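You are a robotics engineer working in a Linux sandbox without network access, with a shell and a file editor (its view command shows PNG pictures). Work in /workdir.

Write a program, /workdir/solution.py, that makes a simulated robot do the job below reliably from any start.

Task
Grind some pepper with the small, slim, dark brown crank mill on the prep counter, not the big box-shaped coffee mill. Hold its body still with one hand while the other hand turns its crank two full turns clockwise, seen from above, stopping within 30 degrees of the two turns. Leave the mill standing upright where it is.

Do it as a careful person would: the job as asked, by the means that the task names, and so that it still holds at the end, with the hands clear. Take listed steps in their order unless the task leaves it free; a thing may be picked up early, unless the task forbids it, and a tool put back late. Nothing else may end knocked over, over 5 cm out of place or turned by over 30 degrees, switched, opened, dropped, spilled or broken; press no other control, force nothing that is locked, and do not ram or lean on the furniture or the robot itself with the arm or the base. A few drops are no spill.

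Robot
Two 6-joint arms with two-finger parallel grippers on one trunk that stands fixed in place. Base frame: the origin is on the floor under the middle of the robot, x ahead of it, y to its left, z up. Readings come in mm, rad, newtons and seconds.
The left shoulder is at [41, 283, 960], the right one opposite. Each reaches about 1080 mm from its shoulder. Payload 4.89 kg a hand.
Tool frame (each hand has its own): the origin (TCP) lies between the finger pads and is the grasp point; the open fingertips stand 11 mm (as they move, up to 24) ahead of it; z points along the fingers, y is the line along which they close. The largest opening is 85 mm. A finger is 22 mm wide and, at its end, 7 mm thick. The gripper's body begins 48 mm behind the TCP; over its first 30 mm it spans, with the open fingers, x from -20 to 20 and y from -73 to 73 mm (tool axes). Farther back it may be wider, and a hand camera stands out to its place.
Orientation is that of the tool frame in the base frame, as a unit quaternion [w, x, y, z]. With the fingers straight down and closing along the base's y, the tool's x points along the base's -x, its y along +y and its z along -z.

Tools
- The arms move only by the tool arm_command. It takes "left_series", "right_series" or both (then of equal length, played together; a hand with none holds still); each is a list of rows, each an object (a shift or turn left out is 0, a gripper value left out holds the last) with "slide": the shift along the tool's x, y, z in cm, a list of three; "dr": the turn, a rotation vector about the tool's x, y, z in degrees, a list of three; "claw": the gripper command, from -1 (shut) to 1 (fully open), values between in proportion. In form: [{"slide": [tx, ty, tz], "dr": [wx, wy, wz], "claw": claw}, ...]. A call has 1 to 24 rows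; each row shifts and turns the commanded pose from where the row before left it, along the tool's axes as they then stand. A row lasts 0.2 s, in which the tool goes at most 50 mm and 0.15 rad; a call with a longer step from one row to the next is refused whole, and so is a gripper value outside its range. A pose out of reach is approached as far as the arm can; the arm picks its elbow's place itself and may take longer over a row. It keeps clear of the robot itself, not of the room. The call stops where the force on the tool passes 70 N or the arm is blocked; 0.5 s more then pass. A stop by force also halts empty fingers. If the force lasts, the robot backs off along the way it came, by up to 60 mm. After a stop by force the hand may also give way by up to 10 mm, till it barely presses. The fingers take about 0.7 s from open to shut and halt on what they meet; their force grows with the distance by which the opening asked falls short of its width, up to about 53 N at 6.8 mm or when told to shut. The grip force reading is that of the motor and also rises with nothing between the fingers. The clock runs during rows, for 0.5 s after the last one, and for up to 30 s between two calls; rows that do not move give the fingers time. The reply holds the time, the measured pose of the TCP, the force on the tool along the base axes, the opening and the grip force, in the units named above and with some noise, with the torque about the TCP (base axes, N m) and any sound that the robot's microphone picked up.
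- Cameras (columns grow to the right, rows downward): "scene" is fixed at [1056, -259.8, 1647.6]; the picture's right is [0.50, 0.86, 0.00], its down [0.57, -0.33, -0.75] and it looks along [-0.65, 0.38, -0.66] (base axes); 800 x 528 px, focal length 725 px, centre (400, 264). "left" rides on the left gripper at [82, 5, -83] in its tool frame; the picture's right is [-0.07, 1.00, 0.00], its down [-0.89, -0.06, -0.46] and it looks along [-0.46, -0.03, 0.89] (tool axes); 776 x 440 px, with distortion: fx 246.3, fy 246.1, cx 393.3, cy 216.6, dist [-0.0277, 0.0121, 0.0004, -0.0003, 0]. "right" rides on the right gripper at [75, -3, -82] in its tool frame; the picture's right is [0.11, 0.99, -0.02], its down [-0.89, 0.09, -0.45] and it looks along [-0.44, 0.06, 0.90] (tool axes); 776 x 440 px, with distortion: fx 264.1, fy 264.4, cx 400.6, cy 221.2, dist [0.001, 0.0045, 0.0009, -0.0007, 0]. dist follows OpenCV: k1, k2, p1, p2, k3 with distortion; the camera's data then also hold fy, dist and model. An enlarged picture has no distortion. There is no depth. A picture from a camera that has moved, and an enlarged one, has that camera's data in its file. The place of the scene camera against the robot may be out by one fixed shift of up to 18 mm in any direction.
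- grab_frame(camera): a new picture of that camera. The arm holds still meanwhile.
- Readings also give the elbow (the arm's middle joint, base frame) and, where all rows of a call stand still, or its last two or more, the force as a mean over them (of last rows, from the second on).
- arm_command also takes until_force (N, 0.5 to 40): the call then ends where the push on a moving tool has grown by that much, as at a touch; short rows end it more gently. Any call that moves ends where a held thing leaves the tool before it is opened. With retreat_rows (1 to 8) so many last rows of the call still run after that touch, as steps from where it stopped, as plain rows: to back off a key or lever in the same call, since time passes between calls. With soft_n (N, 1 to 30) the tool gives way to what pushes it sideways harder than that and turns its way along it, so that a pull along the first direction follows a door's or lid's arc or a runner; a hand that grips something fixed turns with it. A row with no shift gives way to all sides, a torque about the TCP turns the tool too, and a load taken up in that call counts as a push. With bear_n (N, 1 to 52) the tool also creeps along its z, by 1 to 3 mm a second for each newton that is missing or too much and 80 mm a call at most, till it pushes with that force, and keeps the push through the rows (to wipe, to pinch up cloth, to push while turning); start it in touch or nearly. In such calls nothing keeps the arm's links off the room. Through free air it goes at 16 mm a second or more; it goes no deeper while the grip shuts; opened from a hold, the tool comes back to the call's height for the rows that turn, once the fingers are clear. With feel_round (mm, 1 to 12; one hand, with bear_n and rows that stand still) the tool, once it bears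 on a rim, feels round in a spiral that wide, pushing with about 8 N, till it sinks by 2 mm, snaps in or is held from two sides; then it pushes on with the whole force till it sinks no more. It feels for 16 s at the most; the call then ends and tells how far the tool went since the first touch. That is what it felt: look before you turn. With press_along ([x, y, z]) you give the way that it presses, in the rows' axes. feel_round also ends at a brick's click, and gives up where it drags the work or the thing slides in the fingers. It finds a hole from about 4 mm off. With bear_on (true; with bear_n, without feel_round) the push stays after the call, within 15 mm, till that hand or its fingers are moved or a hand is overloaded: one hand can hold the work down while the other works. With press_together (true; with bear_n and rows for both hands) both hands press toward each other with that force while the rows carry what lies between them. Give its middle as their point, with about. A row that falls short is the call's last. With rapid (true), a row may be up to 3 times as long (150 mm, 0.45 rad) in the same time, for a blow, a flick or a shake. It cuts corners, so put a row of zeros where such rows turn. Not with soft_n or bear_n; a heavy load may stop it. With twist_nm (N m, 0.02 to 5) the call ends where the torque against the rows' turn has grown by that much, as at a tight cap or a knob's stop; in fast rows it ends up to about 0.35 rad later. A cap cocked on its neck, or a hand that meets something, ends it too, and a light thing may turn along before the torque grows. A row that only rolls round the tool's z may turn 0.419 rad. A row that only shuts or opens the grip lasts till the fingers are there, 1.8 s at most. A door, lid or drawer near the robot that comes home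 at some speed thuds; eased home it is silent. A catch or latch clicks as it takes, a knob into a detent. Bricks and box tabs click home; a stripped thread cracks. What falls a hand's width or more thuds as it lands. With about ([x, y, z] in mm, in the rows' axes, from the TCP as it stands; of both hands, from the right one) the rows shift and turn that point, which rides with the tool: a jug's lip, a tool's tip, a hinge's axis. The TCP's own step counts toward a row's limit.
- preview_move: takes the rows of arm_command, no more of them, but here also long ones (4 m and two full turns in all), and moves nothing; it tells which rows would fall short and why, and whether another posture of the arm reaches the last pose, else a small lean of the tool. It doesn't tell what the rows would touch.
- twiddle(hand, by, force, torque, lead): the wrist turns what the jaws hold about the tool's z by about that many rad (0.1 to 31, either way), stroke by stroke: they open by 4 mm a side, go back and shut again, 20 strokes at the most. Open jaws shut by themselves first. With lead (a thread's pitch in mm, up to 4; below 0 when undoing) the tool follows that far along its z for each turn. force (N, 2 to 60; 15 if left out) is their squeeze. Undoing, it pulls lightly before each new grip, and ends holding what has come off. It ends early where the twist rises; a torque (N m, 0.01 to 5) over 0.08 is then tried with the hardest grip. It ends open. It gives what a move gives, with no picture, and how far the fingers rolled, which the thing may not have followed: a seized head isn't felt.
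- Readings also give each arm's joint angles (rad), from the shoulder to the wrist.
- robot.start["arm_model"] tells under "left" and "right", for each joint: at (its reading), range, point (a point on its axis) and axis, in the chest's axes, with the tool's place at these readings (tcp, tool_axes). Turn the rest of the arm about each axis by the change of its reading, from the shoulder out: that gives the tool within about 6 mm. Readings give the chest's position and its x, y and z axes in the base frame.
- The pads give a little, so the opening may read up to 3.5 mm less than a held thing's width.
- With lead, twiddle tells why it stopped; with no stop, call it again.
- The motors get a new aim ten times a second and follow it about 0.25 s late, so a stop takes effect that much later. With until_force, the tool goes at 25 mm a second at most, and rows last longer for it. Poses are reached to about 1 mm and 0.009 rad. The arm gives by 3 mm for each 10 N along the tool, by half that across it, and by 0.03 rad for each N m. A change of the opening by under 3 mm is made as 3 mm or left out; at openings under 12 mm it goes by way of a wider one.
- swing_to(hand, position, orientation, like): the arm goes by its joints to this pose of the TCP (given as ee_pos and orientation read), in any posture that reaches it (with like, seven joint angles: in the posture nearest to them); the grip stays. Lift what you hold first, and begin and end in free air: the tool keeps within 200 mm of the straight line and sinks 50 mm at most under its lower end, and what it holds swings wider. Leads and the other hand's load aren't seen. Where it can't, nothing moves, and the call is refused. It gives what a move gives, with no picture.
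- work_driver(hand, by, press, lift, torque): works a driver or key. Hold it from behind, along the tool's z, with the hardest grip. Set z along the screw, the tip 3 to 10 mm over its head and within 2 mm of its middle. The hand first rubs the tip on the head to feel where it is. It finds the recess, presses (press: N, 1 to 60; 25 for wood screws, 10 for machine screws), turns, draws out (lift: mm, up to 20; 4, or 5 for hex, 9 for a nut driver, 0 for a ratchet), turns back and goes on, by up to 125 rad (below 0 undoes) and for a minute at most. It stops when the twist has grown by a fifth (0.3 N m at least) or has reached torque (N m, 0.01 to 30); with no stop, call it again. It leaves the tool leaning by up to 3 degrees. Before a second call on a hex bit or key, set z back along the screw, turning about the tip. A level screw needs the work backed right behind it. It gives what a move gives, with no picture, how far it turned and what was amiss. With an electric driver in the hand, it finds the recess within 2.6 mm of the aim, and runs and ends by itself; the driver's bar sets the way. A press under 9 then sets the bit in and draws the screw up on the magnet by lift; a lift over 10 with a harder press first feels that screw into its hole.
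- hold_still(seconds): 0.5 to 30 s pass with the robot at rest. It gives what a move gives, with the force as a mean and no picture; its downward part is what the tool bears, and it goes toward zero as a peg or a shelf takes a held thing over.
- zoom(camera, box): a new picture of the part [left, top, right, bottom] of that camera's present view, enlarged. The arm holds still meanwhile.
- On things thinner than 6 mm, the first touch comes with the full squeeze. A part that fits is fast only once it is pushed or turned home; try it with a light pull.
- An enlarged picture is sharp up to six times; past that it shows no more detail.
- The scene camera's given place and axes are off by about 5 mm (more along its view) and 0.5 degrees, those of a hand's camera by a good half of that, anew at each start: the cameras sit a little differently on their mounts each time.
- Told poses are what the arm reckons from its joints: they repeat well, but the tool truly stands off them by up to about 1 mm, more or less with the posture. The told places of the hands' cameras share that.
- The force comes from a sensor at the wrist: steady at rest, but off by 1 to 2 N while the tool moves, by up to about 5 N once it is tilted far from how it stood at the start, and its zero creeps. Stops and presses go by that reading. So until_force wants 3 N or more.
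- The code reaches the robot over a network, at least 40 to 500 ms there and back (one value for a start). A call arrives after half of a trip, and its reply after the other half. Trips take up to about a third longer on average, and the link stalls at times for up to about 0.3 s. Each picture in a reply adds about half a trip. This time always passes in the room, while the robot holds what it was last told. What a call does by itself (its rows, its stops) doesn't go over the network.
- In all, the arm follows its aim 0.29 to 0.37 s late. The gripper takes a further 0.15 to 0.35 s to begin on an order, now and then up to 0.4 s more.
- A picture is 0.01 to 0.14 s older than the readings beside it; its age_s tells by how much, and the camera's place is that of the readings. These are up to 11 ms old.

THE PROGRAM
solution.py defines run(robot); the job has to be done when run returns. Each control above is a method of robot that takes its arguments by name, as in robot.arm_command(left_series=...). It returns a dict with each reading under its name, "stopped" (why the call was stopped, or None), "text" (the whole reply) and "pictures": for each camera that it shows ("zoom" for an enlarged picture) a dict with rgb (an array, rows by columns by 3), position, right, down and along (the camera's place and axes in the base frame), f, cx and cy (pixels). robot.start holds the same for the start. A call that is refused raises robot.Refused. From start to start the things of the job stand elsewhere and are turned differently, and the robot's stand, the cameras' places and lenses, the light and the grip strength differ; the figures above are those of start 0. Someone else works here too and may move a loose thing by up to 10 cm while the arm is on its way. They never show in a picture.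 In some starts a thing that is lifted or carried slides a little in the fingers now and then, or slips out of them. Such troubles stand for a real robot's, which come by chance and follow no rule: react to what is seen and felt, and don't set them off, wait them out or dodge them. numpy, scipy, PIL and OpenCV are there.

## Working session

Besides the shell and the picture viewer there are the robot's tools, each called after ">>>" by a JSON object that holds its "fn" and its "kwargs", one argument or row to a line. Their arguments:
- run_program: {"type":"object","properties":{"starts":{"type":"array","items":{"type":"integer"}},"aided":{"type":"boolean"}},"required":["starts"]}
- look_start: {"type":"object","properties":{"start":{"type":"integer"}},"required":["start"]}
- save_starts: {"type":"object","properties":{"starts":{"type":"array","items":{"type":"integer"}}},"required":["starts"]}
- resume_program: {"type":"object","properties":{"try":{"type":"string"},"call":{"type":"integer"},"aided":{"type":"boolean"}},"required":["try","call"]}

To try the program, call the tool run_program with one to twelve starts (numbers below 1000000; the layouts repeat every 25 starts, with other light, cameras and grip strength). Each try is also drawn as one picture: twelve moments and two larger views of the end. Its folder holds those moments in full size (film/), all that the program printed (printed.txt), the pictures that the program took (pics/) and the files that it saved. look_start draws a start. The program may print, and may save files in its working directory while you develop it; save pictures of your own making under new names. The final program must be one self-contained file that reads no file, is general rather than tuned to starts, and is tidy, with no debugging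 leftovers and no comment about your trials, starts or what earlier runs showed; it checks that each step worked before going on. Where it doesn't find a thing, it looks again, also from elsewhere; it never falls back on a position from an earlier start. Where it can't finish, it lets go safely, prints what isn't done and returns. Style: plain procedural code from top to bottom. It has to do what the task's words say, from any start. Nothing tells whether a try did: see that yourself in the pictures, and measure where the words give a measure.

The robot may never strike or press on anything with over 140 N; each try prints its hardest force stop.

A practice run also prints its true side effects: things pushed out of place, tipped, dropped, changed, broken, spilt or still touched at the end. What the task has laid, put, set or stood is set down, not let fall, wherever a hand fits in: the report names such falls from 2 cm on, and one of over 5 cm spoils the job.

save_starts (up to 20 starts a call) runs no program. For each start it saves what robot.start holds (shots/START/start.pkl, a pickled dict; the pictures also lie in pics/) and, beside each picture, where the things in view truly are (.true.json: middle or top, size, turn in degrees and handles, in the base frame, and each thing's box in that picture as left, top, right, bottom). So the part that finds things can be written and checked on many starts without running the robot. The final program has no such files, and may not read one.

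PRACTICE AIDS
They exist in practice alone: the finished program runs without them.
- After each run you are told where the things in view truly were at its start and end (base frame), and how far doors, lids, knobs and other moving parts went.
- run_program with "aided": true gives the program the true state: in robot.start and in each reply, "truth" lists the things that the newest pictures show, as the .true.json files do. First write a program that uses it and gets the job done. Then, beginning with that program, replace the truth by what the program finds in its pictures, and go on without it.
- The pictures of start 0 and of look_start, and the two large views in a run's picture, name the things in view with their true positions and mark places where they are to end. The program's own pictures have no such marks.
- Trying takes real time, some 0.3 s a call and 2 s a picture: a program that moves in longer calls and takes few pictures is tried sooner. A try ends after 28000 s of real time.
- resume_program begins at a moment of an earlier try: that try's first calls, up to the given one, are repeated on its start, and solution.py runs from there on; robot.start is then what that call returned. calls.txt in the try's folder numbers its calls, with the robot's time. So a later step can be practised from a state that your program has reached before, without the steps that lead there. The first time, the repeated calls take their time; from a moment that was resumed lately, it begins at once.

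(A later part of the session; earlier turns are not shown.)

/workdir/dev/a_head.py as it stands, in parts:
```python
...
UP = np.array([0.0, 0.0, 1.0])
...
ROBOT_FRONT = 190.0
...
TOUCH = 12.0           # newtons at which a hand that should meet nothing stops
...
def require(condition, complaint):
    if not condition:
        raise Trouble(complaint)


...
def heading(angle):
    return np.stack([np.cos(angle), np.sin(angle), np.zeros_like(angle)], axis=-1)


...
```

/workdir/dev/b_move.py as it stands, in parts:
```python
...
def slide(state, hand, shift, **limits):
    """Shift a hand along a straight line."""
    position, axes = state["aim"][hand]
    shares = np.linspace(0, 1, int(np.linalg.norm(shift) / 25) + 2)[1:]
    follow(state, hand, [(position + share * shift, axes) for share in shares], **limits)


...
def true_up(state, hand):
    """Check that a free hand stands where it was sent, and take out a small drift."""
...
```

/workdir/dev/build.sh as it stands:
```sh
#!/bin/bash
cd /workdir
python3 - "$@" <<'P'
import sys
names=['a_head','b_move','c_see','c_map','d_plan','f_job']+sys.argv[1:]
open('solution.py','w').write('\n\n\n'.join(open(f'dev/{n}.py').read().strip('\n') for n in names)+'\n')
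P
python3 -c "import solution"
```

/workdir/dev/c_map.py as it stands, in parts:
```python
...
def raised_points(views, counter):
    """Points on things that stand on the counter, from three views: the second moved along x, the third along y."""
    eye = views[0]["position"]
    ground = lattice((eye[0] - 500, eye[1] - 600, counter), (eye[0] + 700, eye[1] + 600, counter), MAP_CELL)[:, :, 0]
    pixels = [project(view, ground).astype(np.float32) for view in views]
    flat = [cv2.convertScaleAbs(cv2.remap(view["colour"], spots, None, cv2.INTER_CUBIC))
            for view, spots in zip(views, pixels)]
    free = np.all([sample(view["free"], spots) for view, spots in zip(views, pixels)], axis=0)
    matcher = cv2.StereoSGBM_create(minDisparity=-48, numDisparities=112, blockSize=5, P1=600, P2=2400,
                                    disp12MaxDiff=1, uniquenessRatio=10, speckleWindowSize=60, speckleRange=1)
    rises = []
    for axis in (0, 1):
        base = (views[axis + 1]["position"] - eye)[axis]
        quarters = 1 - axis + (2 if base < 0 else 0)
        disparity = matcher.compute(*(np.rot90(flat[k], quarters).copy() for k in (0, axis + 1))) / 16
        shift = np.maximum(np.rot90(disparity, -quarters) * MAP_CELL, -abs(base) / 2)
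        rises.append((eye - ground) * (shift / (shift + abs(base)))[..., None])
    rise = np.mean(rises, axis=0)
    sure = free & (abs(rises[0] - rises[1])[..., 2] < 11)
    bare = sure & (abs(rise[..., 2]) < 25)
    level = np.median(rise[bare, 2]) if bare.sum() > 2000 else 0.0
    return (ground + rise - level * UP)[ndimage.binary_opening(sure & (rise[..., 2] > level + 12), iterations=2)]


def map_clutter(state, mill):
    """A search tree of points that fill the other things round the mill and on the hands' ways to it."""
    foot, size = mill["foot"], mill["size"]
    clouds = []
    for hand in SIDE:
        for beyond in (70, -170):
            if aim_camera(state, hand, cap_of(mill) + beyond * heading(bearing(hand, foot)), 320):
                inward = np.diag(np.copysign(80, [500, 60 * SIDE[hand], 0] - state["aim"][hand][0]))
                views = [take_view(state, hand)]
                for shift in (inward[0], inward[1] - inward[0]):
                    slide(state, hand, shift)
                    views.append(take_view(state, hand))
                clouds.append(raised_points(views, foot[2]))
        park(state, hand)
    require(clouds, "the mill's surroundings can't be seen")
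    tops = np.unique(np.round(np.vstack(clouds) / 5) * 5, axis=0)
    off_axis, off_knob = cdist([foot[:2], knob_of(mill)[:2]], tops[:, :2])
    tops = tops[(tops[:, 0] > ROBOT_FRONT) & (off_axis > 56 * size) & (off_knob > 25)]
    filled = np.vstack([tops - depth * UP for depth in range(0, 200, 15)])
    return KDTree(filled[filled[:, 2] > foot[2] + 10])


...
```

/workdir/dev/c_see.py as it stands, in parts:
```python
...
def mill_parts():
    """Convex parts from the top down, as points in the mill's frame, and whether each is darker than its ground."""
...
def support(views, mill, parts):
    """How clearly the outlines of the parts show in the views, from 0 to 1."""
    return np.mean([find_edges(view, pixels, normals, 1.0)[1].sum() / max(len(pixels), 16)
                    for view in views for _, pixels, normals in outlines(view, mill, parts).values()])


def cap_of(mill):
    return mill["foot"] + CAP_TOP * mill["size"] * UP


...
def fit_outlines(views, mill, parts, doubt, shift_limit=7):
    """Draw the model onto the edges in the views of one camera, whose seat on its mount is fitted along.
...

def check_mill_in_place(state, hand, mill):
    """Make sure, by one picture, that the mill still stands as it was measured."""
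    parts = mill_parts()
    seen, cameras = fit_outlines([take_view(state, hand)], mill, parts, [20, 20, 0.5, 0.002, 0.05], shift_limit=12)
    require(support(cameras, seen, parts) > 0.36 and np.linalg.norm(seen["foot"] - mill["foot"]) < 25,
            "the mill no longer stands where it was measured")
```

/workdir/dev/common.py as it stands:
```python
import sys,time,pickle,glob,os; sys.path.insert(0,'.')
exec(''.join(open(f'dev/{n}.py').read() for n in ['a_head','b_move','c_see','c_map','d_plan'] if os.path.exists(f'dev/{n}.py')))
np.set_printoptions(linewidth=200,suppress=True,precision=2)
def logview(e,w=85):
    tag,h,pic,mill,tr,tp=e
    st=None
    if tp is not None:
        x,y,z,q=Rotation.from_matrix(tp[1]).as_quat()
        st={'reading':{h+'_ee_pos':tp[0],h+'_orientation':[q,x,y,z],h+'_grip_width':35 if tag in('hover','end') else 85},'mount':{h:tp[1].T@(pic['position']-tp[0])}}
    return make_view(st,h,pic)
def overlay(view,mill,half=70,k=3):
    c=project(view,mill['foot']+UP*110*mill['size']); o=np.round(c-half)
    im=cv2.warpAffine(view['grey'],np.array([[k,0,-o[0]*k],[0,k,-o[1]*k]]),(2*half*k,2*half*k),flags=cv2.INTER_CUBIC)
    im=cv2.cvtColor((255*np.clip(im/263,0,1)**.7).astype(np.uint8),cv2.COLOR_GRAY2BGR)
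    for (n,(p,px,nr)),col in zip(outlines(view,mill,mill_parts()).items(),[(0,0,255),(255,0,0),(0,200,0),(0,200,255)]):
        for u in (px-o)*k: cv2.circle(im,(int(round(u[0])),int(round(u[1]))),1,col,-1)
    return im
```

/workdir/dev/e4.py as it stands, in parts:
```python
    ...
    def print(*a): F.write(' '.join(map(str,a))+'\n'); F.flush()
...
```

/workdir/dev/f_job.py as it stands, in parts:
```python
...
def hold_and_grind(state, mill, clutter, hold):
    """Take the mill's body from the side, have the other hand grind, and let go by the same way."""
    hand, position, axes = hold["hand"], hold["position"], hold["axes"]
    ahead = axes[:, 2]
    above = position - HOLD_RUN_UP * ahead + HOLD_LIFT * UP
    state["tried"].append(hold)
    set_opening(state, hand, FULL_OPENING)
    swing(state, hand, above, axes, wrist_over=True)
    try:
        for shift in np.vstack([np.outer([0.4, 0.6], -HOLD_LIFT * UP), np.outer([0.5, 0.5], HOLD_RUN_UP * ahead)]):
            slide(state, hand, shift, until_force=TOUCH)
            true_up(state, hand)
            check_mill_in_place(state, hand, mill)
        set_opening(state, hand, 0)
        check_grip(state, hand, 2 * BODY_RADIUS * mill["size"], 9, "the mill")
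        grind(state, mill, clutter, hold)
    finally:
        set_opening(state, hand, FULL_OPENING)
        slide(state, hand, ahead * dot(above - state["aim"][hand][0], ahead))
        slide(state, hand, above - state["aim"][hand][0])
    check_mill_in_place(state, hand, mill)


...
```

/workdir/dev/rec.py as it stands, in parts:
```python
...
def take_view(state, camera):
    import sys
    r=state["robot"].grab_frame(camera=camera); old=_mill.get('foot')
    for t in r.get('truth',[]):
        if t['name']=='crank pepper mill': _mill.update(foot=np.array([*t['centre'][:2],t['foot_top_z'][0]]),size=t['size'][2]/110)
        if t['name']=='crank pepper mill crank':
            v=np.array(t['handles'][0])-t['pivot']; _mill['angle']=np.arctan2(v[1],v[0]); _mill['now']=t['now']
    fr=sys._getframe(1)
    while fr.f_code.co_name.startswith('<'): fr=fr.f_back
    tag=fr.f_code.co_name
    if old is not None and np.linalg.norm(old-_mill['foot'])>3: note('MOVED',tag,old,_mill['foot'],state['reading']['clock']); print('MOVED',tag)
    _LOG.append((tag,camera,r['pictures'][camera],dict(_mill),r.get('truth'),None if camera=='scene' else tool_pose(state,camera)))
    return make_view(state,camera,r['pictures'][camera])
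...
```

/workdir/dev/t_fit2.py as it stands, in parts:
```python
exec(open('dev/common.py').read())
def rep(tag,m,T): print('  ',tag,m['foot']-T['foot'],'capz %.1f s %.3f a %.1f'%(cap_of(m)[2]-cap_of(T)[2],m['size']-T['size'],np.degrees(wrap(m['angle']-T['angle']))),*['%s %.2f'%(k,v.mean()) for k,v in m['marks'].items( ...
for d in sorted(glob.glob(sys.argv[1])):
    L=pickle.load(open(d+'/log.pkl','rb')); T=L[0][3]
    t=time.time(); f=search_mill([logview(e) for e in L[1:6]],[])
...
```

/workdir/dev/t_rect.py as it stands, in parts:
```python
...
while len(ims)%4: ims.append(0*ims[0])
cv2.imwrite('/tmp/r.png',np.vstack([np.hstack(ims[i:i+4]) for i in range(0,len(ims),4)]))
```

```bash
cd /workdir && cat > dev/t_map.py <<'E'
exec(open('dev/common.py').read())
rows=[]
for d in sys.argv[1:]:
    L=pickle.load(open(d+'/log.pkl','rb'))
    E=[e for e in L if e[0]=='map_clutter'][:12]; T=E[0][3]; V=[logview(e) for e in E]
    things={(t['name'],tuple(t['centre'])):t for e in E for t in e[4]}.values()
    P=np.vstack([raised_points(V[k:k+3],T['foot'][2]) for k in range(0,len(V),3)]); P=P[P[:,0]>ROBOT_FRONT]
    H=np.zeros((400,450)); q=((T['foot']+[300,450,0]-P)[:,:2]/2).astype(int); ok=((q>=0)&(q<H.shape)).all(1)
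    np.maximum.at(H,tuple(q[ok].T),P[ok,2]-T['foot'][2])
    h=cv2.applyColorMap((H.clip(0,150)*255/150).astype(np.uint8),cv2.COLORMAP_JET); h[H==0]=0
    for t in things:
        if t['name'] in('sponge','kitchen timer','berry tray','label maker','lentil jar lid','rice jar lid','spice jar cap','bowl','food tub cap','crank pepper mill'):
            u=((T['foot']+[300,450,0]-t['centre'])[:2]/2).astype(int)
            if (u>15).all() and (u<np.array(H.shape)-15).all(): cv2.putText(h,'%d/%d'%(H[u[0]-15:u[0]+15,u[1]-15:u[1]+15].max(),t.get('foot_top_z',[0,2*t['centre'][2]-T['foot'][2]])[1]-T['foot'][2]),(int(u[1])-22,int(u[0])+5),0,.38,(255,255,255))
    cv2.circle(h,(225,150),int(28*T['size']),(255,255,255)); h[-1]=h[:,-1]=128; cv2.putText(h,d[9:],(5,390),0,.5,(255,255,255))
    rows.append(h)
while len(rows)%4: rows.append(0*rows[0])
cv2.imwrite('/tmp/r.png',np.vstack([np.hstack(rows[i:i+4]) for i in range(0,len(rows),4)]))
E
python3 dev/t_map.py runs/009_start{2,5,10}
```

```text
(no output)
```

View /tmp/r.png

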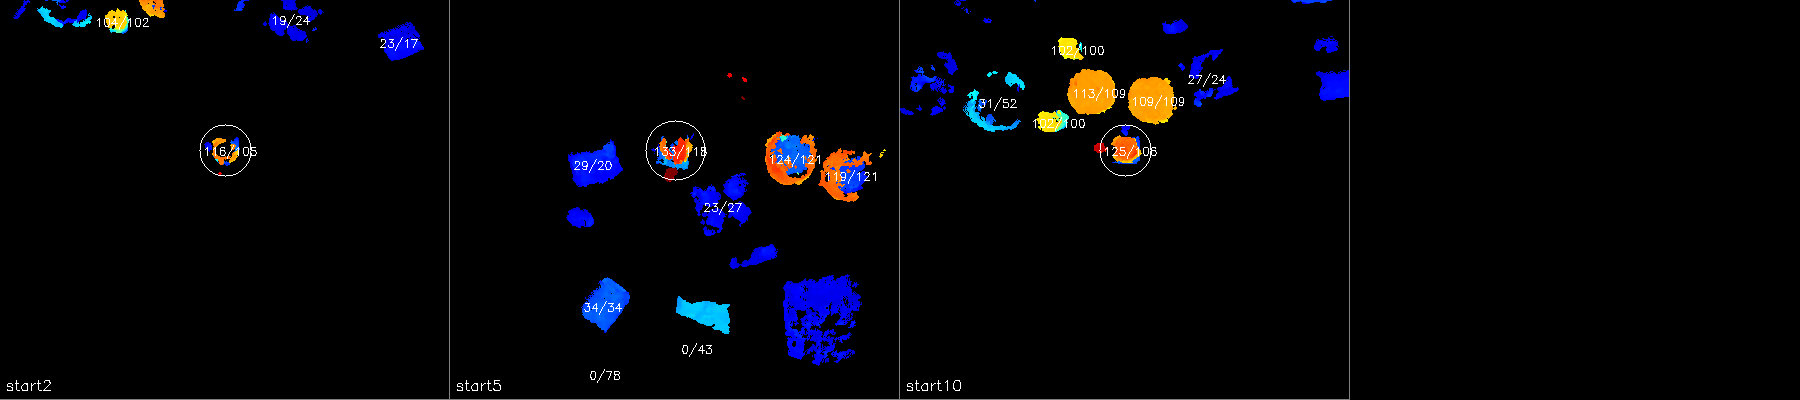

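```bash
cd /workdir && python3 - <<'E'
s=open('dev/c_map.py').read()
s=s.replace('''    return (ground + rise - level * UP)[ndimage.binary_opening(sure & (rise[..., 2] > level + 12), iterations=2)]
''','''    patches = ndimage.label(ndimage.binary_opening(sure & (rise[..., 2] > level + 12), iterations=2))[0]
    return (ground + rise - level * UP)[(patches > 0) & (np.bincount(patches.ravel())[patches] > 80)]
''')
open('dev/c_map.py','w').write(s)
E
cat > /tmp/t.py <<'E'
exec(open('dev/common.py').read())
rng=np.random.default_rng(0); parts=mill_parts()
def shr(view,mill,mmpx):
    k=min(1,np.linalg.norm(cap_of(mill)-view['position'])/view['f']/mmpx)
    return {**view, "grey": cv2.resize(view["grey"], None, fx=k, fy=k, interpolation=cv2.INTER_AREA), "f": view["f"]*k, "centre": (view["centre"]+0.5)*k-0.5}
EE=[]
for d in sorted(glob.glob('runs/009_*')+glob.glob('runs/007_*')):
    L=pickle.load(open(d+'/log.pkl','rb'))
    EE+=[(k if '009' in d else {'high':-1,'pre':1,'at':3}[e[0]],e) for k,e in enumerate([e for e in L if e[0] in('check_mill_in_place','high','pre','at')][:4])]
for mmpx in (.1,.8,1.1):
    R={}
    for k,e in EE:
        T=e[3]; v=shr(logview(e),T,mmpx); ax=e[5][1]
        for j in range(9):
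            off=0*UP if j==0 else heading(rng.uniform(0,7))*rng.uniform(22,100)
            m={**T,'foot':T['foot']+off}
            s,C=fit_outlines([v],m,parts,[20,20,.5,.002,.05],12)
            er=abs((s['foot']-m['foot'])@ax)
            R.setdefault((k,j>0),[]).append((support(C,s,parts),er[1],er[2]))
    for k in (-1,0,1,2,3):
        g=np.array(R[k,False]); b=np.array(R[k,True]); bb=b[(b[:,1]<11)&(b[:,2]<18)]
        print(mmpx,k,'good min %.2f side %.1f along %.1f'%(g[:,0].min(),g[:,1].max(),g[:,2].max()),'bad',len(b),np.sort(bb[:,0])[::-1][:6])
E
python3 /tmp/t.py
```

```text
0.1 -1 good min 0.60 side 3.0 along 6.9 bad 48 [0.32 0.32 0.3  0.3  0.29 0.27]
0.1 0 good min 0.62 side 2.9 along 5.9 bad 24 [0.64 0.37 0.34 0.33 0.32 0.31]
0.1 1 good min 0.61 side 3.0 along 6.4 bad 72 [0.61 0.61 0.43 0.39 0.34 0.34]
0.1 2 good min 0.59 side 2.3 along 4.7 bad 24 [0.33 0.33 0.33 0.32 0.26 0.25]
0.1 3 good min 0.42 side 3.4 along 17.2 bad 72 [0.49 0.4  0.33 0.33 0.31 0.31]
0.8 -1 good min 0.60 side 3.0 along 6.9 bad 48 [0.36 0.3  0.3  0.29 0.29 0.29]
0.8 0 good min 0.62 side 2.9 along 5.9 bad 24 [0.41 0.34 0.3  0.29 0.29 0.28]
0.8 1 good min 0.61 side 3.0 along 6.6 bad 72 [0.53 0.46 0.44 0.44 0.42 0.39]
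0.8 2 good min 0.59 side 2.3 along 4.9 bad 24 [0.44 0.39 0.39 0.28 0.27 0.26]
0.8 3 good min 0.50 side 3.4 along 16.0 bad 72 [0.41 0.4  0.39 0.38 0.37 0.35]
1.1 -1 good min 0.60 side 3.0 along 6.9 bad 48 [0.34 0.29 0.29 0.27 0.27 0.26]
1.1 0 good min 0.63 side 2.9 along 6.0 bad 24 [0.38 0.35 0.32 0.29 0.29 0.27]
1.1 1 good min 0.52 side 3.0 along 14.4 bad 72 [0.55 0.48 0.47 0.43 0.37 0.37]
1.1 2 good min 0.58 side 2.3 along 4.9 bad 24 [0.45 0.44 0.37 0.32 0.27 0.25]
1.1 3 good min 0.54 side 3.4 along 15.8 bad 72 [0.53 0.39 0.38 0.38 0.38 0.38]
```

```bash
cd /workdir && python3 - <<'E'
s=open('dev/c_see.py').read()
s=s.replace('''    require(support(cameras, seen, parts) > 0.36 and np.linalg.norm(seen["foot"] - mill["foot"]) < 25,
''','''    _, aside, ahead = abs((seen["foot"] - mill["foot"]) @ state["aim"][hand][1])
    require(support(cameras, seen, parts) > 0.43 and aside < 11 and ahead < 20,
''').replace("Make sure, by one picture, that the mill still stands as it was measured.","Make sure, by one picture of the holding hand, that the mill still stands as it was measured.")
open('dev/c_see.py','w').write(s)
s=open('dev/f_job.py').read()
s=s.replace('''            slide(state, hand, shift, until_force=TOUCH)
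            true_up(state, hand)
            check_mill_in_place(state, hand, mill)
''','''            check_mill_in_place(state, hand, mill)
            slide(state, hand, shift, until_force=TOUCH)
            true_up(state, hand)
''')
open('dev/f_job.py','w').write(s)
E
dev/build.sh rec
cat > dev/sum.py <<'E'
import sys,glob,re,numpy as np
for d in sorted(glob.glob(sys.argv[1]),key=lambda d:int(d.split('start')[1])):
    L=open(d+'/dbg.txt').read().splitlines()
    fits=' '.join(l.split()[1]+':'+l.split()[3][1:] for l in L if l.startswith('FIT'))
    P=[l for l in L if l.startswith('PLAN') and 'none' not in l]
    F=[[eval(x) for x in re.findall(r"\('[lr]'.*?\)",l)] for l in L if l.startswith(('work_crank','grind/work_crank'))]
    s=''
    if F:
        H=1 if P[-1].split()[1]=='left' else 0
        f=np.array([x[H][2] for x in F]); p=np.array([x[H][1] for x in F])
        s='dF %.0f dp %.1f w %.1f k %.1f'%(np.linalg.norm(f-f[0],axis=1).max(),np.linalg.norm(p-p[0],axis=1).max(),F[0][H][3],min(x[1-H][3] for x in F))
    print(d[9:],fits,'|',P[-1][5:].split('[')[0] if P else '',len(P[-1].split('[')[1].split()) if P else '','|',s)
E
```

```text
(no output)
```

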